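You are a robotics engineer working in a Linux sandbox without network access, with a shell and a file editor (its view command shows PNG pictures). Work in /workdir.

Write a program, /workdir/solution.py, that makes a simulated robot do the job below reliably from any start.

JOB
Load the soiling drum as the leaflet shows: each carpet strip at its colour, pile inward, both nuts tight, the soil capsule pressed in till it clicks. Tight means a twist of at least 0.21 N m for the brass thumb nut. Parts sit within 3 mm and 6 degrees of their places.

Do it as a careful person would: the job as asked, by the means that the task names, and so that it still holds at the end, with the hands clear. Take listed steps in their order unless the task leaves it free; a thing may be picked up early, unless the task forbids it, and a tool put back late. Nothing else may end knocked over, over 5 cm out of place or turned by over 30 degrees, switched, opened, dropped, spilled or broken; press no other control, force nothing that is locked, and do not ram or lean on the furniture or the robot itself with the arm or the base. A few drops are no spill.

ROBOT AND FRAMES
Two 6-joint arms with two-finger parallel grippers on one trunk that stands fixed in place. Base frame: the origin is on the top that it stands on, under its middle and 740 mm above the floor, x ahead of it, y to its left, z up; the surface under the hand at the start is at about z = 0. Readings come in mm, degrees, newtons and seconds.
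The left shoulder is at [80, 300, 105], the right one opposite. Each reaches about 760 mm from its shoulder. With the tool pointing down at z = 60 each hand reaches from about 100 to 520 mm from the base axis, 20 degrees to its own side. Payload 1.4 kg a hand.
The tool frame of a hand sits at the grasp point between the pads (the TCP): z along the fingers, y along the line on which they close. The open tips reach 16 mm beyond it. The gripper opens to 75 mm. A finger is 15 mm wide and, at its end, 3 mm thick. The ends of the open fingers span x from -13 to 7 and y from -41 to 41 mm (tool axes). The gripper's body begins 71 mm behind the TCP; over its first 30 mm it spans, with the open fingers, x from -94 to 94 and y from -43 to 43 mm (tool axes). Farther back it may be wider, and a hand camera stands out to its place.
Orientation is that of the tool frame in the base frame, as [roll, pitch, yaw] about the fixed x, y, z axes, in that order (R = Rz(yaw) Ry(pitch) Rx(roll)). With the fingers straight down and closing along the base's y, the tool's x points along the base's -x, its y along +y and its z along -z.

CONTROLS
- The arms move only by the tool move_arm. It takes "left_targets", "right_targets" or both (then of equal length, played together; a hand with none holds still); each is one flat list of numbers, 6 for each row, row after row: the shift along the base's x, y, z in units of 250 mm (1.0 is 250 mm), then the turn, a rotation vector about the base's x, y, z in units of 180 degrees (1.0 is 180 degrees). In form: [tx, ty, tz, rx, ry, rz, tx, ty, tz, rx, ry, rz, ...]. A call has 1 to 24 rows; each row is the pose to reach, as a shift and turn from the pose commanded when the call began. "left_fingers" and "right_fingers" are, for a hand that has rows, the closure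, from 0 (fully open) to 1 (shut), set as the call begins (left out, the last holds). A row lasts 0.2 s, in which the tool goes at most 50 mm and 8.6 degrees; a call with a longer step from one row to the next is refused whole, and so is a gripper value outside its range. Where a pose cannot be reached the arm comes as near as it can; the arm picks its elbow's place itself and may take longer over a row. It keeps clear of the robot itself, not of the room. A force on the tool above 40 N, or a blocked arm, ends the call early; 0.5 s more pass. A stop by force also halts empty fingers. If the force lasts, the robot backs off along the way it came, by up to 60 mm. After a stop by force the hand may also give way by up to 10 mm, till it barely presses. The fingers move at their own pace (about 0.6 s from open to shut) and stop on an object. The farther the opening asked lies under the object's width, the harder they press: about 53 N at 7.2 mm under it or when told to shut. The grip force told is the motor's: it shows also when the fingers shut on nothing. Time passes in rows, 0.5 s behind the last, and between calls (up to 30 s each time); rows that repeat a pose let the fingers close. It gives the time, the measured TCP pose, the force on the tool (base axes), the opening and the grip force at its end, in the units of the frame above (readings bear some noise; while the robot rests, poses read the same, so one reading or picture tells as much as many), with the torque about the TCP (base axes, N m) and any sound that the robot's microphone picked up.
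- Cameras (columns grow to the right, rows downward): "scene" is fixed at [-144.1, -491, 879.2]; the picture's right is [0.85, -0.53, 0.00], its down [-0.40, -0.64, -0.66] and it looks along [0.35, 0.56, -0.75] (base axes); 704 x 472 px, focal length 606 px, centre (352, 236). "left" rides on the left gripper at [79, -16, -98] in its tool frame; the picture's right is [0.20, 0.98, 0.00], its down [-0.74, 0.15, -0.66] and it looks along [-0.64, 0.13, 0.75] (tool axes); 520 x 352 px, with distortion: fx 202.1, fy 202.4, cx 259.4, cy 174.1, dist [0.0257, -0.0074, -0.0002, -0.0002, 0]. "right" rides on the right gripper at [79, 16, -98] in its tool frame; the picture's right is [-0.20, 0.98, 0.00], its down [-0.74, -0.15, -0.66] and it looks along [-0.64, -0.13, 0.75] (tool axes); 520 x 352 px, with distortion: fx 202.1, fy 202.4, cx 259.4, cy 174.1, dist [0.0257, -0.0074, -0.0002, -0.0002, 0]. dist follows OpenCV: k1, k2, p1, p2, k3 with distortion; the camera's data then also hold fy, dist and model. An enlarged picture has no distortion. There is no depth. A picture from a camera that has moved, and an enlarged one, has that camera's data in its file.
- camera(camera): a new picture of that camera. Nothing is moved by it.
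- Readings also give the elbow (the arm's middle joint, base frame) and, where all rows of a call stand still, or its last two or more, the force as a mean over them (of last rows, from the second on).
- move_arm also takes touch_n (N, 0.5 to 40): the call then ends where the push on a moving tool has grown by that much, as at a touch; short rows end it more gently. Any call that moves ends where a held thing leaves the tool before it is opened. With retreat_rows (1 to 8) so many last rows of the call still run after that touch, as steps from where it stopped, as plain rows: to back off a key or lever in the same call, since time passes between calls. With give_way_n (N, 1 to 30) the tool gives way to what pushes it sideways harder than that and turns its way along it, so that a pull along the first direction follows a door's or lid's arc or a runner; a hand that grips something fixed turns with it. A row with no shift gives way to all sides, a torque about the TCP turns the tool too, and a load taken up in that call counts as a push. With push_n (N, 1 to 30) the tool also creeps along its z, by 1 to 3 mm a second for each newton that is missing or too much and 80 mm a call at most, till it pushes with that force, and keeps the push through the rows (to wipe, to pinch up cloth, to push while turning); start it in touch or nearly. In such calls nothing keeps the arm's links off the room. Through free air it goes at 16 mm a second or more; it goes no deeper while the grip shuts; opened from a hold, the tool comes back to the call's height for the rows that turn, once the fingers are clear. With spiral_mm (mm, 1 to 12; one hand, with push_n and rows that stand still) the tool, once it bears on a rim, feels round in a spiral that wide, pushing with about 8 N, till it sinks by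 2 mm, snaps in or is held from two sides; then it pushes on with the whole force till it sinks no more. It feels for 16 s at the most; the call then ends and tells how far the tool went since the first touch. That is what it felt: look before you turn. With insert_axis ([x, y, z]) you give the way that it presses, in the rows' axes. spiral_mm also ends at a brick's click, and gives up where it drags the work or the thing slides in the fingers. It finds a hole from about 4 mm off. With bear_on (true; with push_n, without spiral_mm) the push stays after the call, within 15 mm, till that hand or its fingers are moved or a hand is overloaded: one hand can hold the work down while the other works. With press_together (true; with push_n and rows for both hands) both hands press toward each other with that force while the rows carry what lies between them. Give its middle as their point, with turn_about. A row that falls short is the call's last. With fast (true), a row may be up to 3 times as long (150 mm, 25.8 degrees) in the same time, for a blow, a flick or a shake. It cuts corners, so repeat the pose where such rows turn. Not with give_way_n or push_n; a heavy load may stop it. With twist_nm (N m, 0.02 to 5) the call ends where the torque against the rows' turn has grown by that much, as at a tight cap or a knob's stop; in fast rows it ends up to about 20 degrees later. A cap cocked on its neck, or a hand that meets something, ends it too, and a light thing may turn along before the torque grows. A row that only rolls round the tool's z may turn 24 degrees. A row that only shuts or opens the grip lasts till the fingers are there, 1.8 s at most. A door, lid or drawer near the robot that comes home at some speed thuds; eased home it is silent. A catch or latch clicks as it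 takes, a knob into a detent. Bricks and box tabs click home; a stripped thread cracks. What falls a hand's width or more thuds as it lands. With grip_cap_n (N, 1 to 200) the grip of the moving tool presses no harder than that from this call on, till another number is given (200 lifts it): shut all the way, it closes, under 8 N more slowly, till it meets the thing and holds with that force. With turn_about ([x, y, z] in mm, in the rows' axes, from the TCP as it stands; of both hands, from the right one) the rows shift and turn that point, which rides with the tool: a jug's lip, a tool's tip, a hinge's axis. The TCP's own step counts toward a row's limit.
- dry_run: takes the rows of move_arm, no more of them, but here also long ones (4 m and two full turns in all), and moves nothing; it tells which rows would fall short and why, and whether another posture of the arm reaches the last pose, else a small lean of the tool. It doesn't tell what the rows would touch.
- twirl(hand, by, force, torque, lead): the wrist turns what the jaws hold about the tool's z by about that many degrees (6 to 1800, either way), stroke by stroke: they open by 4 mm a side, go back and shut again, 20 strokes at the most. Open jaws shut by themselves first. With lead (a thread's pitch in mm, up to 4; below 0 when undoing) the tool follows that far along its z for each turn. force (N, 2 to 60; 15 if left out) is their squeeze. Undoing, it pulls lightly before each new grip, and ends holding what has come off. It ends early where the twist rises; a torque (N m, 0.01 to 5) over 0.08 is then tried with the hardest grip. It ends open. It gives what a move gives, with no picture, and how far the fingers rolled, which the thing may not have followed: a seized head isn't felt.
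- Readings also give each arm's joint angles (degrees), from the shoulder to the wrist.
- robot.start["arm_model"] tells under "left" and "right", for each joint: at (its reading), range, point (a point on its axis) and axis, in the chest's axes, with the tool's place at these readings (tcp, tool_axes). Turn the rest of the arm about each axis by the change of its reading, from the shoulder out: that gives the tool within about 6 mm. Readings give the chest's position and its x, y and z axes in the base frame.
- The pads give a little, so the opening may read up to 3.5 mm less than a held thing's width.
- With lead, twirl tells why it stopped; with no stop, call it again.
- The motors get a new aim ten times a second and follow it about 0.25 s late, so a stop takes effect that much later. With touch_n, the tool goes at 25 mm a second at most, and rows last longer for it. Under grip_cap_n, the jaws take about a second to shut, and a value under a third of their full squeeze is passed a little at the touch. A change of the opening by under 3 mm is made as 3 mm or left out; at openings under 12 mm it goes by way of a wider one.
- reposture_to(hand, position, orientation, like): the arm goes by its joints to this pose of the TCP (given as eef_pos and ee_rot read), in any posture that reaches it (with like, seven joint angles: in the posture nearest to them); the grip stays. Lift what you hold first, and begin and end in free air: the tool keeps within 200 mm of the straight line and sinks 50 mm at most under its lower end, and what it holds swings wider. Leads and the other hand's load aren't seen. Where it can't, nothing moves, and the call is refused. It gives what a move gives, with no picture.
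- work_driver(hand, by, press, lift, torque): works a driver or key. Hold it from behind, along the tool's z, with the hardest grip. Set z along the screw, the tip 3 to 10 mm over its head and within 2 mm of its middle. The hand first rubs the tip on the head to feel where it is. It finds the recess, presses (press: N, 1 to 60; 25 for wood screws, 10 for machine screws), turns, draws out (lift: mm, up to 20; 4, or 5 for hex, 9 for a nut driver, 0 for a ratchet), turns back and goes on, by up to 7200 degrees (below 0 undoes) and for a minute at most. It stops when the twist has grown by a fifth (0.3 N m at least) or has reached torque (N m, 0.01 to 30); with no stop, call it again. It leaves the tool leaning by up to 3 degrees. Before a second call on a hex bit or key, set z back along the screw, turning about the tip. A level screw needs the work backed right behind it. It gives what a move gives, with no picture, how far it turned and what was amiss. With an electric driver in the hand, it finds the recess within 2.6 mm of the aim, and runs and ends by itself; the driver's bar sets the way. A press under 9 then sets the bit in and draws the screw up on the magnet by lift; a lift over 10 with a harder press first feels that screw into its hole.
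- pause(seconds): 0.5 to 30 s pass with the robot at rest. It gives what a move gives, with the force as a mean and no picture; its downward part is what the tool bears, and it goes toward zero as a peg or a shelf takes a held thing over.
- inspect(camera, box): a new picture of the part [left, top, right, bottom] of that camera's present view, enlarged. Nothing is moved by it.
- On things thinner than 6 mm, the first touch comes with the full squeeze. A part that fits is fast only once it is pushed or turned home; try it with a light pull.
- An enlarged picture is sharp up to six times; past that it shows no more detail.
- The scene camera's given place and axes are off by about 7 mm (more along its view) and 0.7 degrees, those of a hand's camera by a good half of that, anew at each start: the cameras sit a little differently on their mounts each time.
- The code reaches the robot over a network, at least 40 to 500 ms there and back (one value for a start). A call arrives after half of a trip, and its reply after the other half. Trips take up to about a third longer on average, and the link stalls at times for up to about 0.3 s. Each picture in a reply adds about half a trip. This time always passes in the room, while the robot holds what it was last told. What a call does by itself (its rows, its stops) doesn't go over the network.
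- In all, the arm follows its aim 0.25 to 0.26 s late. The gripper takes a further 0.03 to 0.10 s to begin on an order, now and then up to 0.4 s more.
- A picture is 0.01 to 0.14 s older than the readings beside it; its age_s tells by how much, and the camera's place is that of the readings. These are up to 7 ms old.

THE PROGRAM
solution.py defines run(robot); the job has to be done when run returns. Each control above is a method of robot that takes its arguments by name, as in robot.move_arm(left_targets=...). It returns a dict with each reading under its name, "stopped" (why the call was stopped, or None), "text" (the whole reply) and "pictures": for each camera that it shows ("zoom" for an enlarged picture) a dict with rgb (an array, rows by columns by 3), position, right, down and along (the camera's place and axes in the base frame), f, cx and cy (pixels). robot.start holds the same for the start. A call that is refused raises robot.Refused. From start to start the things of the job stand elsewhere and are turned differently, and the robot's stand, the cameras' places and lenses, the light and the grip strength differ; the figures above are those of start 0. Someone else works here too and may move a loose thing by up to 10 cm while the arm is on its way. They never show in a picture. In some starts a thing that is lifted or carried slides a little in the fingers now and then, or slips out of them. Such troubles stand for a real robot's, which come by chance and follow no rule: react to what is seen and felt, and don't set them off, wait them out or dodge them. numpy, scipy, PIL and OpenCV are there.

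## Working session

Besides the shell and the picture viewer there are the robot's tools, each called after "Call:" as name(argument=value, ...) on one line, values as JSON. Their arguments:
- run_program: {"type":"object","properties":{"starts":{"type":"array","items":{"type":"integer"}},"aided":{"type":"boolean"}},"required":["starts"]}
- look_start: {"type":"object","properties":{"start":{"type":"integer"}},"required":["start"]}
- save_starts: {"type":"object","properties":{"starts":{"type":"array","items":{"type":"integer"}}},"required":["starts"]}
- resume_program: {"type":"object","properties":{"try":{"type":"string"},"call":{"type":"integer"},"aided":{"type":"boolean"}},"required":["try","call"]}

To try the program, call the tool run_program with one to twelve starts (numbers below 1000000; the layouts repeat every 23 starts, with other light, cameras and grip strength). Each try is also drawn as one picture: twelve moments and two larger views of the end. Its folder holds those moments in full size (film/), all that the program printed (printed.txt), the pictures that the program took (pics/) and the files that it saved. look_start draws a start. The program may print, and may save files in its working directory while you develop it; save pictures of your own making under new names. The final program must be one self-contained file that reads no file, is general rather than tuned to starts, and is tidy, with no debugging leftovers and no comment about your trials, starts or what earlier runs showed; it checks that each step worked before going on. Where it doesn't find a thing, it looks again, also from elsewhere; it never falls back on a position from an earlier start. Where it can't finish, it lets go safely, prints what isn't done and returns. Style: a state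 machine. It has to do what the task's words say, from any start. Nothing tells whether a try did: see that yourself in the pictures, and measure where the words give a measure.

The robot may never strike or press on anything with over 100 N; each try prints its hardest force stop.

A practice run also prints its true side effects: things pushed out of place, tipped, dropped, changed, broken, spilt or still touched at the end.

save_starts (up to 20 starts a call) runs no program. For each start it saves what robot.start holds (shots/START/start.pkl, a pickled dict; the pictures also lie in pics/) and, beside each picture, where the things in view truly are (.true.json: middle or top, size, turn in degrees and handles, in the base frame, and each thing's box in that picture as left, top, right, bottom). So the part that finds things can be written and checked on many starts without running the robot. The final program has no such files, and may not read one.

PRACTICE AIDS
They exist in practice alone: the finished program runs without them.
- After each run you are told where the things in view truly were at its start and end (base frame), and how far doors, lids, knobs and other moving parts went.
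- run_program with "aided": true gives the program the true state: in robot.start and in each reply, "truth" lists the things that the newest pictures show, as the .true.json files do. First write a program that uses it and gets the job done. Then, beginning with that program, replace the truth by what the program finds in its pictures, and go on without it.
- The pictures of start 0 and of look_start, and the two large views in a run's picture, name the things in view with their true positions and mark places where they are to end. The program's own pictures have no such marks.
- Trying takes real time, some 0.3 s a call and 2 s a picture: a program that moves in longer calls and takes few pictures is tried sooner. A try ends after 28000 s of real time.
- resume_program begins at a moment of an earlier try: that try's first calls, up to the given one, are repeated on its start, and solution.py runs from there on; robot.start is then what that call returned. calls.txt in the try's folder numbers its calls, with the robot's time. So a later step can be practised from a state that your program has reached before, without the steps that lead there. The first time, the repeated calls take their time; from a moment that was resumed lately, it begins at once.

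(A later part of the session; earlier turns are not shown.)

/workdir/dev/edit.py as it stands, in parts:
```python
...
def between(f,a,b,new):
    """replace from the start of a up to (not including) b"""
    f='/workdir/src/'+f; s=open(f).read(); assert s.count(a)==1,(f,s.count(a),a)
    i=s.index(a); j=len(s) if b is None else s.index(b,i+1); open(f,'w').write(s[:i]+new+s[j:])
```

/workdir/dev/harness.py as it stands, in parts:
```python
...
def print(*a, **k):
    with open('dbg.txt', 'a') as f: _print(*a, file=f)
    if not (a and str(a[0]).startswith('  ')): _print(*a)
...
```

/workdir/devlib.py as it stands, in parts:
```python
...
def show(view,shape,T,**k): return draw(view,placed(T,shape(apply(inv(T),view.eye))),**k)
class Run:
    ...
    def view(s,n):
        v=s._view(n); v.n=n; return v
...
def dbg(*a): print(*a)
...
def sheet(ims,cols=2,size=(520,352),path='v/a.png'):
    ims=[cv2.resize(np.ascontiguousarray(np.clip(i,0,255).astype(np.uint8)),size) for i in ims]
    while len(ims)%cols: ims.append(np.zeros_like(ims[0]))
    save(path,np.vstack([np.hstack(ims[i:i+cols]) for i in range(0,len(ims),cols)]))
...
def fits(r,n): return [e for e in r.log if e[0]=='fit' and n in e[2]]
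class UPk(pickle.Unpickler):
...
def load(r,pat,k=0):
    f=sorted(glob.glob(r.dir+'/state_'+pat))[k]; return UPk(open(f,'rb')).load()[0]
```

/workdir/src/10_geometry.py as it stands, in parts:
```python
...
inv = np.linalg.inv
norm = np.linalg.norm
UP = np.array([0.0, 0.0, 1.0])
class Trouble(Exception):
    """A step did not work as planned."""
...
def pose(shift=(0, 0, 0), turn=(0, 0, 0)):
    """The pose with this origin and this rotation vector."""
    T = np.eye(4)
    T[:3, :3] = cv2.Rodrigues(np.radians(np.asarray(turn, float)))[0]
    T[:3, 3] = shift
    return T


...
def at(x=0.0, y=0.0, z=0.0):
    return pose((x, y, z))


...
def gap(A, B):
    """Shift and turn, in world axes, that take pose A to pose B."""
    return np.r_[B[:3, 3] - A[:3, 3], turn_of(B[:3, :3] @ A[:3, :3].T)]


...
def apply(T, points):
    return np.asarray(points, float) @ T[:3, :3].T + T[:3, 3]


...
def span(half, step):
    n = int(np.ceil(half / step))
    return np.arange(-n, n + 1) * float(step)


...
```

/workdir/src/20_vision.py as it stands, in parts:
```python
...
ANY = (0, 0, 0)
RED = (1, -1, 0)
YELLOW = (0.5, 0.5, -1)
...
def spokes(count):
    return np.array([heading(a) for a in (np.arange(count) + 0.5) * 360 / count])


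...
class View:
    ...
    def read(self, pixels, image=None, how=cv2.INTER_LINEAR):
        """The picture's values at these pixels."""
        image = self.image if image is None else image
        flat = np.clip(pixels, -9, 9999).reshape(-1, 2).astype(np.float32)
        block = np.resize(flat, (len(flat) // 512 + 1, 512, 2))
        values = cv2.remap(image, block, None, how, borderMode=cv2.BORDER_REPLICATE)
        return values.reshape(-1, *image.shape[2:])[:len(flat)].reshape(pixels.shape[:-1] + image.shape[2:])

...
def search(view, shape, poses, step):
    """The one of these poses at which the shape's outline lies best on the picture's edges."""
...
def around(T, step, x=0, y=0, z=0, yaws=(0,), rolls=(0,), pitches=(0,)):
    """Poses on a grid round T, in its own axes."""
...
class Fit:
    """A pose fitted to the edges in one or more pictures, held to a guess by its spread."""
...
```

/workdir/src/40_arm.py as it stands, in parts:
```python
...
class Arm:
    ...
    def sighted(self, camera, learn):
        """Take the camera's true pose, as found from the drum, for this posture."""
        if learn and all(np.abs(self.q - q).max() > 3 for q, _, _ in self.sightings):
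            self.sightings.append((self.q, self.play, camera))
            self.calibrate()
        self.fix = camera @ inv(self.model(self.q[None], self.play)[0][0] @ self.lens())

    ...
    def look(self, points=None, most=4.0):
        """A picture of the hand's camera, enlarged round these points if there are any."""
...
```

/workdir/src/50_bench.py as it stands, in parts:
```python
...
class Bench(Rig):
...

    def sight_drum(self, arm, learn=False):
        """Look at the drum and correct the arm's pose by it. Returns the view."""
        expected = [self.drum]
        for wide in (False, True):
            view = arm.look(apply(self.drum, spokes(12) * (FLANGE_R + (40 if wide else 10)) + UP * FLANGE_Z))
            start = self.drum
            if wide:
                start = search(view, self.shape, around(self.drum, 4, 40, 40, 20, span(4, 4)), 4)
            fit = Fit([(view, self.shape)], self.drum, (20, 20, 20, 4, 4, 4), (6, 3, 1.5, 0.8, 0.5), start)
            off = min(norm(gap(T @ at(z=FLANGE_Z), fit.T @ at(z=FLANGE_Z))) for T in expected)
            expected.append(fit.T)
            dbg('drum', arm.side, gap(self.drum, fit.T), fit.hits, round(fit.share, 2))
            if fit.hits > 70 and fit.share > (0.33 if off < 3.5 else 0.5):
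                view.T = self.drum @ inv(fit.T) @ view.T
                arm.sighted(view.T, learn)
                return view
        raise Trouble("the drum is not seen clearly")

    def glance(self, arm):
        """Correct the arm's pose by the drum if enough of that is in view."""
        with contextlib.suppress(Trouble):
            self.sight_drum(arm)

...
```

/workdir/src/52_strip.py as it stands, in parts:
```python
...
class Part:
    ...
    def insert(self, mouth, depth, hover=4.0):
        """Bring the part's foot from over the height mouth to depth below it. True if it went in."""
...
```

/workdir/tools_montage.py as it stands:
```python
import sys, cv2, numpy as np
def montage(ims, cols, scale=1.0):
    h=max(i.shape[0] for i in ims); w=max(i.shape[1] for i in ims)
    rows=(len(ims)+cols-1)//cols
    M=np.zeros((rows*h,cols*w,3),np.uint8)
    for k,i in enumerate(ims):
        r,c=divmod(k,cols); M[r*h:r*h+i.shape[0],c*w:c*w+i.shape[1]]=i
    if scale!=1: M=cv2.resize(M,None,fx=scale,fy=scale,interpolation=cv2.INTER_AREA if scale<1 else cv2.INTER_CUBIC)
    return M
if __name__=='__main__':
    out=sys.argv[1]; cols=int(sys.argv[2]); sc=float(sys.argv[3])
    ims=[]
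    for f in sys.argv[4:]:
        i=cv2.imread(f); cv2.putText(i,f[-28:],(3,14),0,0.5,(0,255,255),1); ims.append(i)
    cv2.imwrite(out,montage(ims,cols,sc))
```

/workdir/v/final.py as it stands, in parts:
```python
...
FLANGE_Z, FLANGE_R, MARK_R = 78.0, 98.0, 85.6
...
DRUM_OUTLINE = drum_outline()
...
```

```bash
cd /workdir; cat src/56_fasten.py; cat dev/harness.py dev/all.py dev/drop.py devlib.py
```

```text
class Nut(LoosePart):
    widths = (23, 30)
    shape = staticmethod(nut_shape)
    size = 20.0
    opening = 46.0
    SEAT_Z = LID_Z + 8
    SWING, KNURL_PLAY = 110.0, 25.0
    RUNNING_GRIP, SNUG, TIGHT = 15.0, 0.1, 0.3

    def __init__(self, bench, first=None):
        super().__init__(bench, bench.left)
        self.name = "thumb nut %d" % (2 if first else 1)
        self.way = -1 if first else 1
        self.first = first
        self.stud = bench.drum @ at(0, self.way * STUD_R)
        self.foot_z = None

    def spots(self, view):
        """Yellow patches, then pale ones, as the brass may glare."""
        masks = [merged(colour_mask(view, "yellow", saturation), 3) for saturation in (0.4, 0.2)]
        return [spot for mask in masks for spot in middles(blobs(view, mask, NUT_HEIGHT / 2, 300, 1300))]

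    def grasps(self):
        middle = apply(self.lying, UP * (KNURL_Z + NUT_HEIGHT) / 2)
        for lean, roll in grid((8, 0, 16, 24, 32, 40), (0, 30, -30, 60, -60, 90, -90)):
            yield self.bench.left, pinch(middle, self.bench.left.azimuth(middle) + roll, lean, 8)

    def rough_grasps(self):
        middle = apply(self.lying, UP * (KNURL_Z + NUT_HEIGHT) / 2)
        for lean, yaw in grid((0, 12, 24), range(0, 360, 15)):
            for arm in (self.bench.right, self.bench.left):
                yield arm, pinch(middle, yaw, lean, 8)

    def sight_stud(self):
        self.bench.sight_drum(self.arm)
        stud = self.bench.drum @ at(0, self.way * STUD_R)
        view = self.arm.look(apply(stud, grid((-15, 15), (-15, 15), (LID_Z, STUD_TOP + 10))))
        start = search(view, stud_tip_shape, around(stud, 0.5, 4, 4), 0.5)
        fit = Fit([(view, stud_tip_shape)], start, (2, 2, 0.01, 0.01, 0.01, 0.01), (1, 0.6, 0.4), contrast=5)
        dbg('stud', P6(inv(stud) @ fit.T)[:2], round(fit.share, 2))
        self.stud = fit.T if fit.share > 0.5 else stud

    def measure(self):
        """See how the nut sits in the fingers."""
        guess = self.carried
        view = self.arm.look(apply(guess, grid((-22, 22), (-22, 22), (0, 25))))
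        start = search(view, nut_shape, self.slid(6, 8), 1.0)
        fit = Fit([(view, nut_shape)], guess, (2, 2, 2, 3, 3, 0.1), (1.5, 1, 0.5), start, 5)
        dbg('held', P6(inv(guess) @ fit.T), round(fit.share, 2), self.arm.width)
        if fit.share < 0.4:
            raise Trouble("it is not seen in the hand")
        self.held = inv(self.arm.tool) @ fit.T

    def over(self, z):
        """The tool pose that has the nut's foot at the height z on the stud's axis."""
        foot = apply(self.stud, UP * z)
        yaw = self.arm.azimuth(foot) - 30 * self.way
        nut = pose(foot) @ rz(yaw - bearing(-inv(self.held)[:3, 0]))
        return self.arm.eased(nut @ inv(self.held), foot, 1.0)

    def place(self):
        arm = self.arm
        arm.rise(self.carry_z)
        arm.travel(self.over(STUD_TOP + 28))
        self.sight_stud()
        self.measure()
        self.insert(STUD_TOP, 10)
        self.measure()
        dbg('now', P6(inv(self.stud) @ self.carried))
        if self.carried[2, 3] > STUD_TOP - 4 or norm(gap(self.stud, self.carried)[:2]) > 5:
            raise Trouble("it does not go onto its stud")
        arm.lower(self.over(self.SEAT_Z + 5), 3)
        self.let_go(10)

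    def grip_pose(self, roll, rise=0.0):
        """The fingers round the knurl, turned by roll from straight ahead, and as upright as the wrist allows."""
        middle = apply(self.stud, UP * (self.SEAT_Z + 15 + rise))
        return self.arm.eased(pinch(middle, self.arm.azimuth(middle), 0, 8), middle, 1.5) @ rz(-roll)

    def check(self):
        arm = self.arm = self.bench.left
        self.bench.take_over(arm)
        arm.rise()
        arm.travel(self.grip_pose(-30 * self.way, 38))
        arm.grip(self.opening)
        self.bench.sight_drum(arm)
        guess = self.bench.drum @ at(0, self.way * STUD_R, self.SEAT_Z + 4)
        view = arm.look(apply(guess, grid((-25, 25), (-25, 25), (-5, 35))))
        start = search(view, nut_shape, around(guess, 1, 4, 4, 10), 1.0)
        fit = Fit([(view, nut_shape)], guess, (1.5, 1.5, 10, 2, 2, 0.1), (1.5, 1, 0.7), start, 5)
        dbg('nut', P6(inv(guess) @ fit.T) + (0, 0, 106, 0, 0, 0), round(fit.share, 2))
        if fit.share < 0.4 or norm(gap(guess, fit.T)[:2]) > 8:
            return False
        self.stud, self.foot_z = at(*fit.T[:2, 3], self.stud[2, 3]), fit.T[2, 3]
        return True

    def take_hold(self, force):
        """Open, turn back as far as the wrist goes, and shut round the knurl."""
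        arm = self.arm
        target = self.grip_pose(self.SWING)
        if arm.tool[2, 3] > target[2, 3] + 15:
            arm.settle(self.grip_pose(-30 * self.way), 2, 2)
        arm.grip(37)
        arm.roll((bearing(-arm.tool[:3, 0]) - bearing(-target[:3, 0]) - 30) % 360 - 330)
        arm.settle(target, 1.2, 2)
        dbg('hold', gap(target, arm.tool), tilt_of(arm.tool))
        if not self.widths[0] < arm.grip(0, force) < self.widths[1]:
            raise Trouble("the grip missed")

    def run_down(self):
        """Spin the nut with a light grip till it is snug."""
        for stroke in range(12):
            self.take_hold(self.RUNNING_GRIP)
            if stroke < 2:
                self.arm.shift(-UP * 3)
            self.arm.roll(2 * self.SWING, twist_nm=self.SNUG)
            dbg('stroke', P6(inv(self.stud) @ self.arm.tool)[:3], self.bench.reply['left_torque'])
            if self.bench.reply["stopped"]:
                break

    def tighten(self, stops):
        """Twist the nut with a hard grip till it has stood the full twist so many times in a row."""
        arm, count = self.arm, 0
        for _ in range(10):
            self.take_hold(200.0)
            turned = arm.roll(66, 3, twist_nm=self.TIGHT)
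            dbg('tighten', self.name, turned, self.bench.reply['left_torque'], (self.bench.reply['stopped'] or '')[:50])
            count = count + 1 if "torque" in (self.bench.reply["stopped"] or "") else 0
            if count >= stops and turned < self.KNURL_PLAY:
                break
        else:
            raise Trouble("it does not get tight")
        arm.grip(self.opening)
        arm.lift(30)
        if not self.check() or self.foot_z > self.SEAT_Z + 3.5:
            raise Trouble("it is not down on the lid")

    def secure(self):
        """The second nut presses the seal and may slacken the first, so that one is tried again."""
        self.run_down()
        self.tighten(2)
        self.bench.landmarks[self.way] = at(0, self.way * STUD_R, self.SEAT_Z), nut_shape
        if self.first:
            if not self.first.check():
                raise Trouble("the first nut is not on its stud")
            self.first.tighten(1)


class Capsule(LoosePart):
    name = "soil capsule"
    widths = (21, 29)
    stands_alone = False
    carry_z = 215.0
    shape = staticmethod(head_shape)
    size = 22.0
    level = HOLDER_Z
    opening = 46.0
    MOUTH_Z = LID_Z + 34
    HOME_Z = MOUTH_Z + HEAD_HEIGHT
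    MOST_FORCE = 28.0

    def __init__(self, bench):
        super().__init__(bench, bench.left)
        self.bore = None
        self.top = None

    def spots(self, view):
        return middles(blobs(view, colour_mask(view, "green", 0.4, 25), HOLDER_Z - HEAD_HEIGHT / 2, 300, 1300))

    def grasps(self):
        middle = apply(self.lying, -UP * HEAD_HEIGHT / 2)
        for lean, roll in grid((14, 22, 30), (0, 30, -30, 60, -60)):
            yield self.arm, pinch(middle, self.arm.azimuth(middle) + roll, lean, 10)

    def pick(self):
        super().pick()
        self.arm.lift(40)

    def measure(self):
        """See how the capsule sits in the fingers."""
        guess = self.carried
        view = self.arm.look(apply(guess, grid((-25, 25), (-25, 25), (8, -68))))
        start = search(view, capsule_shape, self.slid(6, 12), 1.0)
        fit = Fit([(view, capsule_shape)], guess, (2, 2, 2, 3, 3, 0.1), (1.5, 1, 0.5), start, 5)
        dbg('held', P6(inv(guess) @ fit.T), round(fit.share, 2), self.arm.width)
        if fit.share < 0.4:
            raise Trouble("it is not seen in the hand")
        self.held = inv(self.arm.tool) @ fit.T

    def over(self, z):
        """The tool pose that has the capsule's foot at the height z on the bore's axis."""
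        foot = apply(self.bore, UP * z)
        capsule = pose(foot + UP * CAPSULE_LENGTH) @ rz(self.arm.azimuth(foot) - bearing(-inv(self.held)[:3, 0]))
        return self.arm.eased(capsule @ inv(self.held), foot, 1.0)

    def sight_bore(self):
        self.bench.sight_drum(self.arm)
        lid = self.bench.drum @ at(z=LID_Z)
        view = self.arm.look(apply(lid, grid((-30, 30), (-30, 30), (0, 40))))
        fit = Fit([(view, knob_shape)], lid, (1.5, 1.5, 0.05, 0.1, 0.1, 0.1), (2, 1, 0.5))
        dbg('bore', P6(inv(lid) @ fit.T), fit.share)
        self.bore = (fit.T if fit.share > 0.4 else lid) @ at(z=-LID_Z)

    def place(self):
        arm = self.arm
        self.bore = self.bench.drum
        arm.rise(self.carry_z)
        arm.travel(self.over(self.MOUTH_Z + 18))
        self.sight_bore()
        self.measure()
        if not self.insert(self.MOUTH_Z, 13):
            raise Trouble("it does not enter the bore")
        arm.lower(self.over(self.MOUTH_Z - 21), 3, 6)
        dbg('in', P6(inv(self.bore) @ self.carried), arm.force)
        self.let_go(16)
        arm.lift(30)

    def sight_head(self):
        """See where the capsule's top is. True if it stands in the bore."""
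        guess = self.bore @ at(z=self.HOME_Z + 14)
        view = self.arm.look(apply(guess, grid((-25, 25), (-25, 25), (-40, 22))))
        start = search(view, head_shape, around(guess, 1, 3, 3, 18), 1.0)
        fit = Fit([(view, head_shape)], guess, (2, 2, 20, 3, 3, 0.1), (1.5, 1, 0.8), start, 5)
        dbg('capsule', P6(inv(self.bore) @ fit.T), round(fit.share, 2))
        if fit.share < 0.35 or norm(gap(guess, fit.T)[:2]) > 6:
            return False
        self.top = fit.T[:3, 3]
        return True

    def edge_at(self, point):
        """The tool pose that has the lowest edge of the leaning fingertips at this point."""
        return self.arm.eased(pinch(point, self.arm.azimuth(point), 0, FINGERTIP) @ at(-5.5), point, 2.0)

    def check(self):
        arm = self.arm
        self.bore = self.bench.drum if self.bore is None else self.bore
        arm.rise(200)
        arm.travel(self.edge_at(apply(self.bore, UP * (self.HOME_Z + 42))))
        arm.grip(self.opening)
        self.bench.sight_drum(arm)
        return self.sight_head()

    def secure(self):
        """Press on the middle of the head with the shut fingers till it clicks. Pressed aside, it would jam."""
        arm = self.arm
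        arm.grip(0, 20.0)
        for within in (1.5, 0.8):
            arm.settle(self.edge_at(self.top + UP * 4), within, 3)
            self.sight_head()
        arm.glide(self.edge_at(self.top - UP * 4), 4)
        pushed = 0
        while not self.bench.reply.get("heard") and arm.force[2] < self.MOST_FORCE and pushed < 80:
            pushed += 5
            if not arm.push(-UP * 5):
                break
            dbg(apply(inv(self.bore) @ arm.tool, (5.5, 0, FINGERTIP)), arm.force, tilt_of(arm.tool))
        clicked = self.bench.reply.get("heard")
        arm.push(UP * (pushed + 10))
        if not self.check() or self.top[2] > self.HOME_Z + (3 if clicked else 1.5):
            raise Trouble("it is not pressed home")
# ---- dev harness
import pickle as _pk, io as _io, os as _os, time as _tm, types as _ty, traceback as _tb
np.set_printoptions(precision=2, suppress=True, linewidth=200)
_D = dict(n=0, log=[], ov=0, overlays=True)
_print = print
def print(*a, **k):
    with open('dbg.txt', 'a') as f: _print(*a, file=f)
    if not (a and str(a[0]).startswith('  ')): _print(*a)
class _Proxy:
    def __init__(s, r): s._r = r; s.start = r.start; s.Refused = r.Refused
    def __getattr__(s, name):
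        f = getattr(s._r, name)
        def g(**kw):
            try:
                out = f(**kw)
            except s.Refused as e:
                print('   [%d] REFUSED' % _D['n'], name, e); raise
            _D['n'] += 1
            if 't' in out: _D['t'] = out['t']
            if 'truth' in out: _D['truth'] = out['truth']
            _D['log'].append(('call', _D['n'], name, kw, {k: v for k, v in out.items() if k != 'pictures'}))
            for p in out.get('pictures', {}).values(): p['n'] = _D['n']
            if out.get('stopped'): print('   [%d] stopped:' % _D['n'], out['stopped'])
            if name in ('twirl',): print('   [%d]' % _D['n'], {k: v for k, v in out.items() if k not in _D['keys']})
            else:
                for k in out:
                    if k not in _D['keys'] and name not in ('camera', 'inspect'): print('   [%d] %s: %s' % (_D['n'], k, out[k]))
            return out
        return g
def dbg(*a): print('  [%d %.0fs]' % (_D['n'], _D.get('t', 0)), *a)
def P6(T): return np.r_[T[:3, 3], turn_of(T)]
_vi = View.__init__
def _vinit(s, picture, T=None):
    _vi(s, picture, T); s.n = picture.get('n', 0)
    if s.n: _D['log'].append(('view', s.n, s.T.copy(), {k: v for k, v in picture.items() if k != 'rgb'}))
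View.__init__ = _vinit
_fi = Fit.__init__
def _finit(s, sights, guess, *a, **k):
    _fi(s, sights, guess, *a, **k)
    _D['log'].append(('fit', _D['n'], [v.n for v, _ in sights], guess, s.T, s.hits, s.share))
    if _D['overlays']:
        v, shape = sights[-1]
        im = np.clip(v.image, 0, 255).astype(np.uint8)[..., ::-1].copy()
        for T, col in ((guess, (255, 0, 255)), (s.T, (0, 255, 0))):
            for u in v.project(placed(T, shape(apply(inv(T), v.eye)))[:, :3]):
                if np.abs(u).max() < 2000: cv2.circle(im, tuple(int(x) for x in np.round(u * 16)), 12, col, -1, cv2.LINE_AA, 4)
        cv2.putText(im, '%d %.2f' % (s.hits, s.share), (3, 345), 0, 0.5, (0, 255, 255), 1)
        _D['ov'] += 1
        cv2.imwrite('ov_%04d_%04d.jpg' % (v.n, _D['ov']), im, [1, 88])
Fit.__init__ = _finit
class _PK(_pk.Pickler):
    def persistent_id(s, o):
        if isinstance(o, _Proxy): return 'robot'
        if isinstance(o, (type, _ty.FunctionType)) and globals().get(o.__name__) is o: return 'g:' + o.__name__
class _UP(_pk.Unpickler):
    def persistent_load(s, i): return _D['robot'] if i == 'robot' else globals()[i[2:]]
def snap(job, tag=''):
    with open('state_%04d_%s.pkl' % (_D['n'], tag), 'wb') as f: _PK(f).dump((job, _D['n'], _D['keys']))
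_run = run
def run(robot):
    r = _D['robot'] = _Proxy(robot); _D['keys'] = set(robot.start) | {'left_mean force', 'right_mean force', "left joints allow a turn about the tool's z of", "right joints allow a turn about the tool's z of", 'stopped', 'text', 'pictures', 'truth'}
    if 'truth' in robot.start: _D['truth'] = robot.start['truth']
    t0 = _tm.time()
    try:
        if RESUME:
            job, _D['n'], _D['keys'] = _UP(open(RESUME, 'rb')).load()
        else:
            job = Job(r)
        main(job)
    except Exception:
        print(_tb.format_exc())
    finally:
        _pk.dump(_D['log'], open('log.pkl', 'wb'))
        print('real %.0f s cpu %.0f s calls %d robot %.0f s' % (_tm.time() - t0, _tm.process_time(), _D['n'], _D.get('t', 0)))
def main(job):
    while job.state != "end":
        job.step()
def main(job):
    import random
    rnd=random.Random(int(abs(job.bench.reply['left_eef_pos'][2]*100+job.bench.reply['right_eef_pos'][2]*1000)))
    todo={'tumbler','seal ring','lid','thumb nut 2'}
    while job.state!='end':
        if job.state=='place' and job.part.name in todo:
            p=job.part; arm=p.arm; todo.remove(p.name)
            arm.rise(p.carry_z)
            goal=p.over(STUD_TOP+25); q=arm.joints_for(goal,0.0)
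            share=rnd.uniform(0,0.5)
            arm.follow(list(np.linspace(arm.q,arm.q+(q-arm.q)*share,12)[1:]))
            print('DROP',p.name,round(share,2),P6(p.carried)[:3])
            arm.grip(min(75,arm.width+25)); arm.grip(0)
            dbg([ (t['name'],t.get('middle')) for t in _D.get('truth',[]) if p.name[-3:] in t['name'] or 'nut' in t['name']])
            job.state='recover'
        job.step()
import glob, pickle, sys, os
def source(parts=None):
    return '\n\n'.join(open(f).read() for f in sorted(glob.glob('/workdir/src/[0-9]*.py')))
exec(compile(source(),'core','exec'),globals())
np.set_printoptions(precision=2,suppress=True,linewidth=170)
from tools_montage import montage
def save(path,rgb): cv2.imwrite(path,np.ascontiguousarray(np.clip(rgb,0,255).astype(np.uint8)[...,::-1]))
def draw(view,outline=None,sc=2,col=(0,255,0),im=None,gain=1,pts=None):
    if im is None: im=cv2.resize(np.clip(view.image*gain,0,255).astype(np.uint8),None,fx=sc,fy=sc,interpolation=cv2.INTER_CUBIC)
    P=outline[:,:3] if outline is not None else pts
    if P is not None:
      for u in view.project(P):
        if np.abs(u).max()<2000: cv2.circle(im,tuple(np.round(((u+.5)*sc-.5)*16).astype(int)),14,col,-1,cv2.LINE_AA,4)
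    return im
def show(view,shape,T,**k): return draw(view,placed(T,shape(apply(inv(T),view.eye))),**k)
class Run:
    def __init__(s,name):
        s.dir=glob.glob('/workdir/runs/'+name+'*')[0]; s.log=pickle.load(open(s.dir+'/log.pkl','rb'))
        s.meta={e[1]:e for e in s.log if e[0]=='view'}
        files=sorted(f for f in glob.glob(s.dir+'/pics/*.png') if not os.path.basename(f).startswith('000'))
        ns=[e[1] for e in s.log if e[0]=='call' and e[2] in('camera','inspect')]
        s.files=dict(zip(ns[::-1],files[::-1]))
    def rgb(s,n): return cv2.imread(s.files[n])[...,::-1]
    def view(s,n):
        v=s._view(n); v.n=n; return v
    def _view(s,n):
        e=s.meta[n]; return View(dict(e[3],rgb=s.rgb(n)),e[2])
    def reply(s,n): return [e for e in s.log if e[0]=='call' and e[1]<=n and 'left_width' in e[4]][-1][4]
def dbg(*a): print(*a)
def P6(T): return np.r_[T[:3, 3], turn_of(T)]
def label(im,t):
    im=np.ascontiguousarray(im); cv2.putText(im,str(t),(3,14),0,0.5,(255,255,0),1); return im
def ov(r,n,k=0):
    f=sorted(glob.glob(r.dir+'/ov_%04d*'%n))
    return label(cv2.imread(f[k])[...,::-1] if f else r.rgb(n),n)
def sheet(ims,cols=2,size=(520,352),path='v/a.png'):
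    ims=[cv2.resize(np.ascontiguousarray(np.clip(i,0,255).astype(np.uint8)),size) for i in ims]
    while len(ims)%cols: ims.append(np.zeros_like(ims[0]))
    save(path,np.vstack([np.hstack(ims[i:i+cols]) for i in range(0,len(ims),cols)]))
def moves(r,side,a=0,b=1e9):
    for e in r.log:
        if e[0]=='call' and a<=e[1]<=b and side+'_width' in e[4] and e[2] not in('camera','inspect'):
            print(e[1],e[2][:5],len(e[3].get(side+'_targets',[]))//6,e[4]['t'],e[4][side+'_eef_pos'],e[4][side+'_ee_rot'],e[4][side+'_wrist_force'],e[4][side+'_torque'],e[4][side+'_width'],(e[4]['stopped'] or '')[:40])
def fitdims(vs,mk,p0,T,reach=(4,2,1,.6,.4),spread=(10,10,.1,.3,.3,30),each=True,prior=.05):
    """each view gets its own xy shift; dims are shared"""
    p=np.array(p0,float); n=len(p); Ts=[T]*len(vs) if not isinstance(T,list) else list(T)
    for r in reach:
        for it in range(2):
            D=[]
            for i,v in enumerate(vs):
                f=Fit([(v,mk(p))],Ts[i],spread,(r,),contrast=5); Ts[i]=f.T
                eye=apply(inv(f.T),v.eye)
                D.append((eye,)+v.edges(placed(f.T,mk(p)(eye)),max(1.5,r*v.scale(f.T[:3,3])),5)+(f.share,))
            def res(q):
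                return np.concatenate([((v.project(apply(Ts[i]@at(*q[n+2*i:n+2*i+2]),mk(q[:n])(d[0])[d[2],:3]))-d[3][d[2]])*d[4][d[2]]).sum(1) for i,(v,d) in enumerate(zip(vs,D))]+[(q[:n]-p0)*prior])
            q=least_squares(res,np.r_[p,np.zeros(2*len(vs))],loss='cauchy',f_scale=1).x; p=q[:n]; Ts=[Ts[i]@at(*q[n+2*i:n+2*i+2]) for i in range(len(vs))]
    print(p,[round(d[5],2) for d in D]); [print('   ',P6(t)) for t in Ts]
    return [show(v,mk(p),t,sc=1) for v,t in zip(vs,Ts)]
def fits(r,n): return [e for e in r.log if e[0]=='fit' and n in e[2]]
class UPk(pickle.Unpickler):
    def persistent_load(s,i): return None if i=='robot' else globals()[i[2:]]
def load(r,pat,k=0):
    f=sorted(glob.glob(r.dir+'/state_'+pat))[k]; return UPk(open(f,'rb')).load()[0]
```

```bash
cd /workdir; cat > v/br.py <<'E'
from devlib import *
rows=[]
for d in sorted(glob.glob('shots/*'),key=lambda s:int(s.split('/')[1])):
    try: s=pickle.load(open(d+'/start.pkl','rb'))
    except Exception as e: continue
    out=[]
    for c in('left','right'):
        im=s['pictures'][c]['rgb'].astype(float)
        top=im[:200]
        out+= [np.median(top),(top.min(-1)>245).mean()]
    rows.append((int(d.split('/')[1]),*out))
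for r in sorted(rows,key=lambda r:-r[1]): print(r[0],np.round(r[1:],2))
E
python3 -c "exec(open('v/br.py').read())"; cat v/dm.py
```

```text
164 [199.     0.16 180.     0.  ]
5 [154.     0.04 149.     0.  ]
303 [152.     0.03 131.     0.  ]
18 [150.     0.05 183.     0.  ]
1 [147.   0. 141.   0.]
15 [141.     0.01 162.     0.  ]
19 [138.     0.06 151.     0.  ]
4 [137.     0.02 151.     0.  ]
301 [137.     0.04 158.     0.  ]
311 [136.   0. 149.   0.]
310 [134.     0.01 134.     0.  ]
307 [132.     0.02 140.     0.  ]
6 [128.     0.02 128.     0.  ]
300 [128.   0. 146.   0.]
306 [125.   0. 143.   0.]
315 [125.     0.05 132.     0.  ]
22 [121.   0. 168.   0.]
308 [121.   0. 146.   0.]
7 [120.   0. 166.   0.]
314 [120.     0.03 133.     0.  ]
316 [119.     0.03 125.     0.  ]
302 [118.   0. 156.   0.]
2 [116.   0. 153.   0.]
9 [114.   0. 155.   0.]
13 [114.   0. 154.   0.]
8 [113.   0. 131.   0.]
165 [113.     0.01 151.     0.  ]
304 [110.   0. 145.   0.]
20 [109.   0. 151.   0.]
14 [108.   0. 131.   0.]
10 [107.   0. 152.   0.]
305 [107.   0. 113.   0.]
312 [107.   0. 126.   0.]
12 [106.     0.01 123.     0.  ]
309 [104.     0.01 131.     0.  ]
0 [103.   0. 132.   0.]
16 [103.   0. 132.   0.]
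21 [101.   0. 148.   0.]
317 [101.   0. 129.   0.]
11 [ 99.   0. 146.   0.]
17 [ 97.   0. 122.   0.]
3 [ 88.   0. 121.   0.]
313 [ 84.   0. 114.   0.]
from devlib import *
import re
data=[]
for d in sorted(glob.glob('runs/037_*')):
    r=Run(d[5:]); cur='survey'
    for l in open(d+'/dbg.txt'):
        m=re.search(r'== (\w+) (.*)',l)
        if m: cur=m[1]+' '+m[2]
        if cur=='place seal ring': break
        m=re.search(r'\[(\d+) \d+s\] drum (\w+)',l)
        if m:
            n=int(m[1]); f=[e for e in fits(r,n) if e[2]==[n]][0]; data.append((r.view(n),f,cur,m[2]))
G={}
for v,f,cur,side in data:
    fit=Fit([(v,drum_shape)],f[3],(20,20,20,4,4,4),(6,3,1.5,.8,.5))
    d=gap(f[4]@at(z=78),fit.T@at(z=78))
    G.setdefault(re.sub(r' (cream|red) strip \d',' strip',cur)+side,[]).append(np.r_[d,f[5],fit.hits,f[6],fit.share])
for k,a in G.items():
    a=np.array(a); print(k,len(a),'\n  mean',a.mean(0),'\n  max',abs(a[:,:6]).max(0),'min',a[:,6:].min(0))
```

```bash
cd /workdir; cat >> v/dm.py <<'E'
for v,f,cur,side in data:
    if not cur.startswith('survey'): continue
    fit=Fit([(v,drum_shape)],f[3],(20,20,20,4,4,4),(6,3,1.5,.8,.5))
    d=gap(f[4]@at(z=78),fit.T@at(z=78))
    if abs(d).max()>0.8: print(cur,side,v.n,d,f[5],f[6],fit.hits,fit.share,gap(f[3]@at(z=78),f[4]@at(z=78)))
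E
python3 -c "exec(open('v/dm.py').read())"
```

```text
survey left 60 
  mean [ -0.03  -0.     0.06   0.01   0.02  -0.01 181.88 286.87   0.94   0.91] 
  max [0.64 0.63 4.   0.44 2.07 0.36] min [122.   133.     0.78   0.62]
survey right 48 
  mean [ -0.01  -0.01  -0.03   0.01  -0.    -0.   200.56 307.85   0.91   0.88] 
  max [0.07 0.06 0.18 0.13 0.09 0.18] min [169.   270.     0.81   0.73]
place stripleft 72 
  mean [ -0.04  -0.     0.01   0.01  -0.03   0.01 151.18 224.86   0.89   0.79] 
  max [0.25 0.12 0.21 0.25 0.13 0.18] min [140.   191.     0.78   0.7 ]
check stripleft 72 
  mean [ -0.03  -0.    -0.01   0.01  -0.02   0.01 172.58 254.9    0.91   0.82] 
  max [0.19 0.07 0.12 0.13 0.08 0.12] min [144.   213.     0.86   0.75]
place tumblerleft 28 
  mean [ -0.04  -0.02  -0.01   0.04  -0.01   0.03 130.89 169.18   0.65   0.52] 
  max [0.22 0.17 0.08 0.17 0.12 0.2 ] min [ 99.   129.     0.49   0.37]
check tumblerleft 12 
  mean [ -0.05  -0.03   0.04   0.05  -0.05   0.03 147.83 214.5    0.92   0.81] 
  max [0.12 0.2  0.06 0.23 0.14 0.1 ] min [138.   194.     0.86   0.75]
place tumblerright 18 
  mean [ -0.01  -0.01  -0.     0.01  -0.01   0.01 111.28 151.67   0.53   0.45] 
  max [0.05 0.06 0.04 0.06 0.04 0.04] min [ 88.   120.     0.41   0.35]
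survey  left 27 [-0.64  0.63  4.    0.44  2.07 -0.36] 129 0.9847328244274809 133 0.6186046511627907 [-2.61 -2.95 -3.37  0.18  0.23  0.02]
```

```bash
cd /workdir; cat > v/dm2.py <<'E'
from devlib import *
import re
for d in sorted(glob.glob('runs/037_*')):
    r=Run(d[5:])
    fs=[e for e in fits(r,27) if e[2]==[27]]
    if not fs: continue
    f=fs[0]
    g=gap(f[3]@at(z=78),f[4]@at(z=78))
    if abs(g[2]+3.37)<0.02:
        print(d); v=r.view(27)
        ims=[]
        for reaches in ((6,3,1.5,.8,.5),(6,4,3,1.5,.8,.5),(6,6,3,3,1.5,.8,.5)):
            fit=Fit([(v,drum_shape)],f[3],(20,20,20,4,4,4),reaches)
            print(gap(f[4]@at(z=78),fit.T@at(z=78)),fit.hits,fit.share)
            ims.append(show(v,drum_shape,fit.T,sc=2))
        ims=[ims[0],show(v,drum_shape,f[4],sc=2)]
        sheet(ims,1,(1040,704))
E
rm -f v/a.png; python3 -c "exec(open('v/dm2.py').read())"
```

```text
runs/037_start148
[-0.64  0.63  4.    0.44  2.07 -0.36] 133 0.6186046511627907
[-0.06 -0.06 -0.03  0.05 -0.06  0.02] 213 0.9906976744186047
[-0.06 -0.06 -0.03  0.05 -0.06  0.02] 213 0.9906976744186047
```

View /workdir/v/a.png

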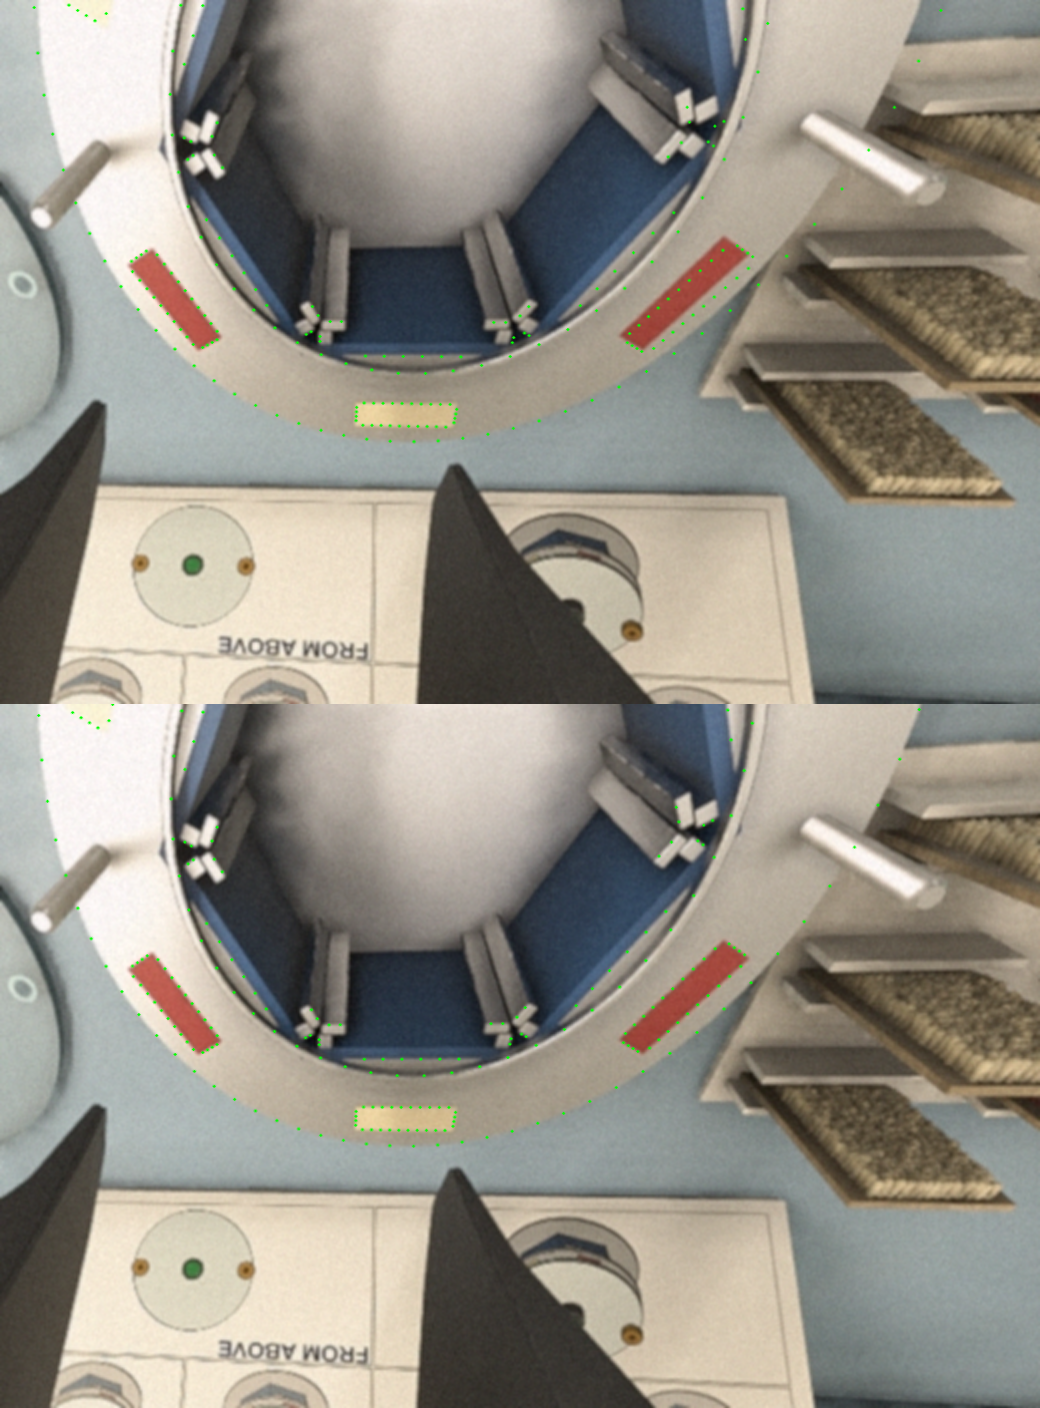

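```bash
cd /workdir; cat > v/dm3.py <<'E'
from devlib import *
import re,time
rng=np.random.default_rng(0)
data=[]
for d in sorted(glob.glob('runs/037_*'))[:6]:
    r=Run(d[5:]); cur='survey'
    for l in open(d+'/dbg.txt'):
        m=re.search(r'== (\w+) (.*)',l)
        if m: cur=m[1]+' '+m[2]
        if cur=='place seal ring': break
        m=re.search(r'\[(\d+) \d+s\] drum (\w+)',l)
        if m:
            n=int(m[1]); f=[e for e in fits(r,n) if e[2]==[n]][0]; data.append((r.view(n),f,cur,m[2]))
OLD=DRUM_OUTLINE[[tuple(c) in (ANY,RED,YELLOW) for c in DRUM_OUTLINE[:,9:]]]
def old_shape(eye): return OLD
print(len(data),len(OLD),len(DRUM_OUTLINE))
cases=[]
for v,f,cur,side in data:
    T=f[4]@at(z=78)@pose(rng.normal(0,2.5,3),rng.normal(0,0.8,3))@at(z=-78)
    cases.append((v,f[4],T,cur))
def trial(name,fn):
    t=time.time(); bad=[]
    for v,T0,T,cur in cases:
        fit=fn(v,T)
        d=gap(T0@at(z=78),fit.T@at(z=78))
        if norm(d[:3])>0.9 or norm(d[3:])>0.6: bad.append((cur[:9],round(norm(d[:3]),1),round(fit.share,2)))
    print(name,len(bad),round(time.time()-t),bad[:14])
S=(20,20,20,4,4,4)
trial('old',lambda v,T:Fit([(v,old_shape)],T,S,(6,3,1.5,.8,.5)))
trial('new',lambda v,T:Fit([(v,drum_shape)],T,S,(6,3,1.5,.8,.5)))
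trial('new7',lambda v,T:Fit([(v,drum_shape)],T,S,(6,6,4,3,1.5,.8,.5)))
trial('new9',lambda v,T:Fit([(v,drum_shape)],T,S,(8,6,6,4,4,3,2,1.5,.8,.5)))
E
python3 -c "exec(open('v/dm3.py').read())"
```

```text
152 240 372
old 14 2 [('check cre', np.float64(4.7), np.float64(0.51)), ('place tum', np.float64(5.4), np.float64(0.23)), ('check red', np.float64(9.9), np.float64(0.34)), ('place tum', np.float64(6.5), np.float64(0.11)), ('place tum', np.float64(3.4), np.float64(0.2)), ('place red', np.float64(8.6), np.float64(0.34)), ('place tum', np.float64(3.0), np.float64(0.22)), ('survey ', np.float64(2.6), np.float64(0.45)), ('place red', np.float64(9.9), np.float64(0.34)), ('place tum', np.float64(6.8), np.float64(0.4)), ('place tum', np.float64(7.7), np.float64(0.07)), ('place tum', np.float64(4.6), np.float64(0.13)), ('check tum', np.float64(8.9), np.float64(0.32)), ('place tum', np.float64(1.2), np.float64(0.42))]
new 23 3 [('survey ', np.float64(3.3), np.float64(0.44)), ('check cre', np.float64(3.0), np.float64(0.44)), ('check cre', np.float64(3.3), np.float64(0.4)), ('place cre', np.float64(1.6), np.float64(0.48)), ('check red', np.float64(3.0), np.float64(0.41)), ('place tum', np.float64(5.8), np.float64(0.18)), ('check cre', np.float64(6.1), np.float64(0.3)), ('check red', np.float64(2.9), np.float64(0.44)), ('check red', np.float64(5.0), np.float64(0.27)), ('place tum', np.float64(6.6), np.float64(0.1)), ('place tum', np.float64(3.4), np.float64(0.14)), ('place red', np.float64(9.3), np.float64(0.3)), ('place tum', np.float64(5.6), np.float64(0.14)), ('survey ', np.float64(5.6), np.float64(0.31))]
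new7 12 4 [('place tum', np.float64(4.4), np.float64(0.19)), ('check cre', np.float64(4.8), np.float64(0.33)), ('check red', np.float64(4.9), np.float64(0.28)), ('place tum', np.float64(4.4), np.float64(0.12)), ('place tum', np.float64(3.7), np.float64(0.14)), ('place tum', np.float64(4.9), np.float64(0.16)), ('place red', np.float64(2.8), np.float64(0.47)), ('place tum', np.float64(5.4), np.float64(0.28)), ('place tum', np.float64(6.6), np.float64(0.1)), ('place tum', np.float64(5.7), np.float64(0.13)), ('check tum', np.float64(5.6), np.float64(0.34)), ('place tum', np.float64(1.1), np.float64(0.32))]
new9 8 6 [('place tum', np.float64(5.1), np.float64(0.17)), ('check red', np.float64(5.1), np.float64(0.41)), ('place tum', np.float64(3.0), np.float64(0.17)), ('place tum', np.float64(3.5), np.float64(0.16)), ('place tum', np.float64(4.9), np.float64(0.17)), ('place tum', np.float64(4.4), np.float64(0.3)), ('place tum', np.float64(5.7), np.float64(0.14)), ('place tum', np.float64(5.8), np.float64(0.14))]
```

```bash
cd /workdir; python3 - <<'E'
s=open('v/dm3.py').read()
s=s[:s.index("trial('old'")]
s+='''
def multi(v,T,step,half,reaches,R2):
    st=search(v,drum_shape,around(T,step,half,half,half),step)
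    return max((Fit([(v,drum_shape)],T,S,reaches),Fit([(v,drum_shape)],T,S,R2,st)),key=lambda f:f.hits)
def only(v,T,step,half,R2):
    st=search(v,drum_shape,around(T,step,half,half,half),step)
    return Fit([(v,drum_shape)],T,S,R2,st)
trial('multi',lambda v,T:multi(v,T,2,8,(6,6,4,3,1.5,.8,.5),(3,3,2,1.5,.8,.5)))
trial('multi3',lambda v,T:multi(v,T,3,9,(6,6,4,3,1.5,.8,.5),(4,3,2,1.5,.8,.5)))
trial('only2',lambda v,T:only(v,T,2,8,(3,3,2,1.5,.8,.5)))
trial('only2b',lambda v,T:only(v,T,2,8,(4,4,3,2,1.5,.8,.5)))
trial('only3',lambda v,T:only(v,T,3,9,(6,4,3,2,1.5,.8,.5)))
'''
open('v/dm4.py','w').write(s)
E
python3 -c "exec(open('v/dm4.py').read())"
```

```text
152 240 372
multi 0 21 []
multi3 1 14 [('place tum', np.float64(1.5), np.float64(0.26))]
only2 1 17 [('place tum', np.float64(0.8), np.float64(0.37))]
only2b 0 18 []
only3 0 11 []
```

```bash
cd /workdir; python3 - <<'E'
import sys; sys.path.insert(0,'dev')
from edit import *
between('50_bench.py','    def sight_drum(self, arm, learn=False):','    def glance(self, arm):','''    def fit_drum(self, view, wide):
        """The better of two fits: from where the drum should be, and from the best place round that."""
        poses = around(self.drum, 4, 40, 40, 20, span(4, 4)) if wide else around(self.drum, 3, 9, 9, 9)
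        fits = [Fit([(view, self.shape)], self.drum, (20, 20, 20, 4, 4, 4), (6, 4, 3, 2, 1.5, 0.8, 0.5), start)
                for start in (self.drum, search(view, self.shape, poses, 4 if wide else 3))]
        return max(fits, key=lambda fit: fit.hits)

    def sight_drum(self, arm, learn=False):
        """Look at the drum and correct the arm's pose by it. Returns the view."""
        expected = [self.drum]
        for wide in (False, True):
            view = arm.look(apply(self.drum, spokes(12) * (FLANGE_R + (40 if wide else 10)) + UP * FLANGE_Z))
            fit = self.fit_drum(view, wide)
            off = min(norm(gap(T @ at(z=FLANGE_Z), fit.T @ at(z=FLANGE_Z))) for T in expected)
            expected.append(fit.T)
            dbg('drum', arm.side, gap(self.drum, fit.T), fit.hits, round(fit.share, 2))
            if fit.hits > 70 and fit.share > (0.3 if off < 3.5 else 0.5):
                view.T = self.drum @ inv(fit.T) @ view.T
                arm.sighted(view.T, learn)
                return view
        raise Trouble("the drum is not seen clearly")

''')
E
cat dev/edit.py; sed -n '/def fit_drum/,/def overview/p' src/50_bench.py
cat > v/dm5.py <<'E'
from devlib import *
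import re,time
rng=np.random.default_rng(0)
G={}
for d in sorted(glob.glob('runs/037_*')):
    r=Run(d[5:]); cur='survey'; on=False
    states=sorted(glob.glob(d+'/state_*'))
    for l in open(d+'/dbg.txt'):
        m=re.search(r'== (\w+) (.*)',l)
        if m: cur=m[1]+' '+m[2]
        if cur=='place seal ring': on=True
        m=re.search(r'\[(\d+) \d+s\] drum (\w+)',l)
        if m and on:
            n=int(m[1]); f=[e for e in fits(r,n) if e[2]==[n]][0]
            st=[s for s in states if int(s.split('state_')[1][:4])<=n][-1]
            b=UPk(open(st,'rb')).load()[0].bench
            v=r.view(n)
            fit=b.fit_drum(v,False)
            g=gap(f[4]@at(z=78),fit.T@at(z=78))
            G.setdefault(cur+m[2],[]).append(np.r_[g,f[5],fit.hits,f[6],fit.share])
for k,a in G.items():
    a=np.array(a); print(k,len(a),'\n  mean',a.mean(0),'\n  max',abs(a[:,:6]).max(0),'min',a[:,6:].min(0))
E
python3 -c "exec(open('v/dm5.py').read())"
```

```text
def sub(f,a,b):
    f='/workdir/src/'+f; s=open(f).read(); assert s.count(a)==1,(f,s.count(a),a); open(f,'w').write(s.replace(a,b))
def between(f,a,b,new):
    """replace from the start of a up to (not including) b"""
    f='/workdir/src/'+f; s=open(f).read(); assert s.count(a)==1,(f,s.count(a),a)
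    i=s.index(a); j=len(s) if b is None else s.index(b,i+1); open(f,'w').write(s[:i]+new+s[j:])
    def fit_drum(self, view, wide):
        """The better of two fits: from where the drum should be, and from the best place round that."""
        poses = around(self.drum, 4, 40, 40, 20, span(4, 4)) if wide else around(self.drum, 3, 9, 9, 9)
        fits = [Fit([(view, self.shape)], self.drum, (20, 20, 20, 4, 4, 4), (6, 4, 3, 2, 1.5, 0.8, 0.5), start)
                for start in (self.drum, search(view, self.shape, poses, 4 if wide else 3))]
        return max(fits, key=lambda fit: fit.hits)

    def sight_drum(self, arm, learn=False):
        """Look at the drum and correct the arm's pose by it. Returns the view."""
        expected = [self.drum]
        for wide in (False, True):
            view = arm.look(apply(self.drum, spokes(12) * (FLANGE_R + (40 if wide else 10)) + UP * FLANGE_Z))
            fit = self.fit_drum(view, wide)
            off = min(norm(gap(T @ at(z=FLANGE_Z), fit.T @ at(z=FLANGE_Z))) for T in expected)
            expected.append(fit.T)
            dbg('drum', arm.side, gap(self.drum, fit.T), fit.hits, round(fit.share, 2))
            if fit.hits > 70 and fit.share > (0.3 if off < 3.5 else 0.5):
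                view.T = self.drum @ inv(fit.T) @ view.T
                arm.sighted(view.T, learn)
                return view
        raise Trouble("the drum is not seen clearly")

    def glance(self, arm):
        """Correct the arm's pose by the drum if enough of that is in view."""
        with contextlib.suppress(Trouble):
            self.sight_drum(arm)

    def overview(self):
place seal ringleft 24 
  mean [ -0.     0.    -0.     0.     0.01   0.01 163.04 214.58   0.7    0.59] 
  max [0.04 0.03 0.18 0.2  0.1  0.05] min [132.   181.     0.56   0.49]
check seal ringleft 12 
  mean [ -0.     0.     0.     0.     0.    -0.   137.75 137.75   0.88   0.88] 
  max [0.   0.01 0.01 0.   0.   0.01] min [128.   127.     0.82   0.81]
place lidleft 12 
  mean [ -0.     0.     0.     0.     0.    -0.   185.   184.92   0.86   0.86] 
  max [0. 0. 0. 0. 0. 0.] min [168.   167.     0.77   0.77]
check lidleft 12 
  mean [ -0.     0.     0.     0.    -0.     0.   142.5  142.33   0.66   0.66] 
  max [0.01 0.01 0.01 0.01 0.   0.02] min [125.   125.     0.58   0.58]
place thumb nut 1left 12 
  mean [  0.     0.     0.     0.    -0.    -0.   212.   212.     0.59   0.59] 
  max [0.   0.03 0.07 0.02 0.03 0.01] min [186.   185.     0.51   0.51]
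check thumb nut 1left 12 
  mean [  0.    -0.    -0.    -0.     0.    -0.01 186.33 186.58   0.51   0.52] 
  max [0.03 0.02 0.03 0.02 0.03 0.09] min [153.   154.     0.42   0.43]
secure thumb nut 1left 12 
  mean [ -0.     0.     0.     0.     0.     0.   188.67 189.08   0.52   0.53] 
  max [0.01 0.   0.01 0.01 0.01 0.01] min [137.   136.     0.37   0.38]
place thumb nut 2left 12 
  mean [ -0.02  -0.02   0.02  -0.01   0.01  -0.   167.58 166.92   0.53   0.53] 
  max [0.21 0.18 0.25 0.16 0.07 0.08] min [130.   129.     0.44   0.44]
check thumb nut 2left 12 
  mean [ -0.     0.01   0.     0.     0.    -0.06 132.75 132.58   0.45   0.45] 
  max [0.03 0.05 0.05 0.05 0.09 0.71] min [116.   118.     0.42   0.43]
secure thumb nut 2left 36 
  mean [ -0.    -0.01  -0.    -0.02  -0.    -0.02 194.5  192.42   0.49   0.49] 
  max [0.1  0.06 0.08 0.12 0.16 0.22] min [121.   123.     0.42   0.42]
place soil capsuleleft 12 
  mean [ -0.03   0.     0.03   0.02  -0.     0.   218.33 218.92   0.52   0.53] 
  max [0.27 0.12 0.25 0.27 0.04 0.08] min [176.   187.     0.42   0.46]
check soil capsuleleft 12 
  mean [  0.01  -0.01  -0.01  -0.     0.    -0.01 226.5  225.92   0.54   0.55] 
  max [0.07 0.09 0.09 0.04 0.02 0.04] min [192.   194.     0.46   0.48]
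secure soil capsuleleft 12 
  mean [ -0.01  -0.    -0.01  -0.    -0.01   0.01 230.08 230.33   0.56   0.56] 
  max [0.2  0.07 0.08 0.05 0.12 0.16] min [194.   198.     0.48   0.49]
```

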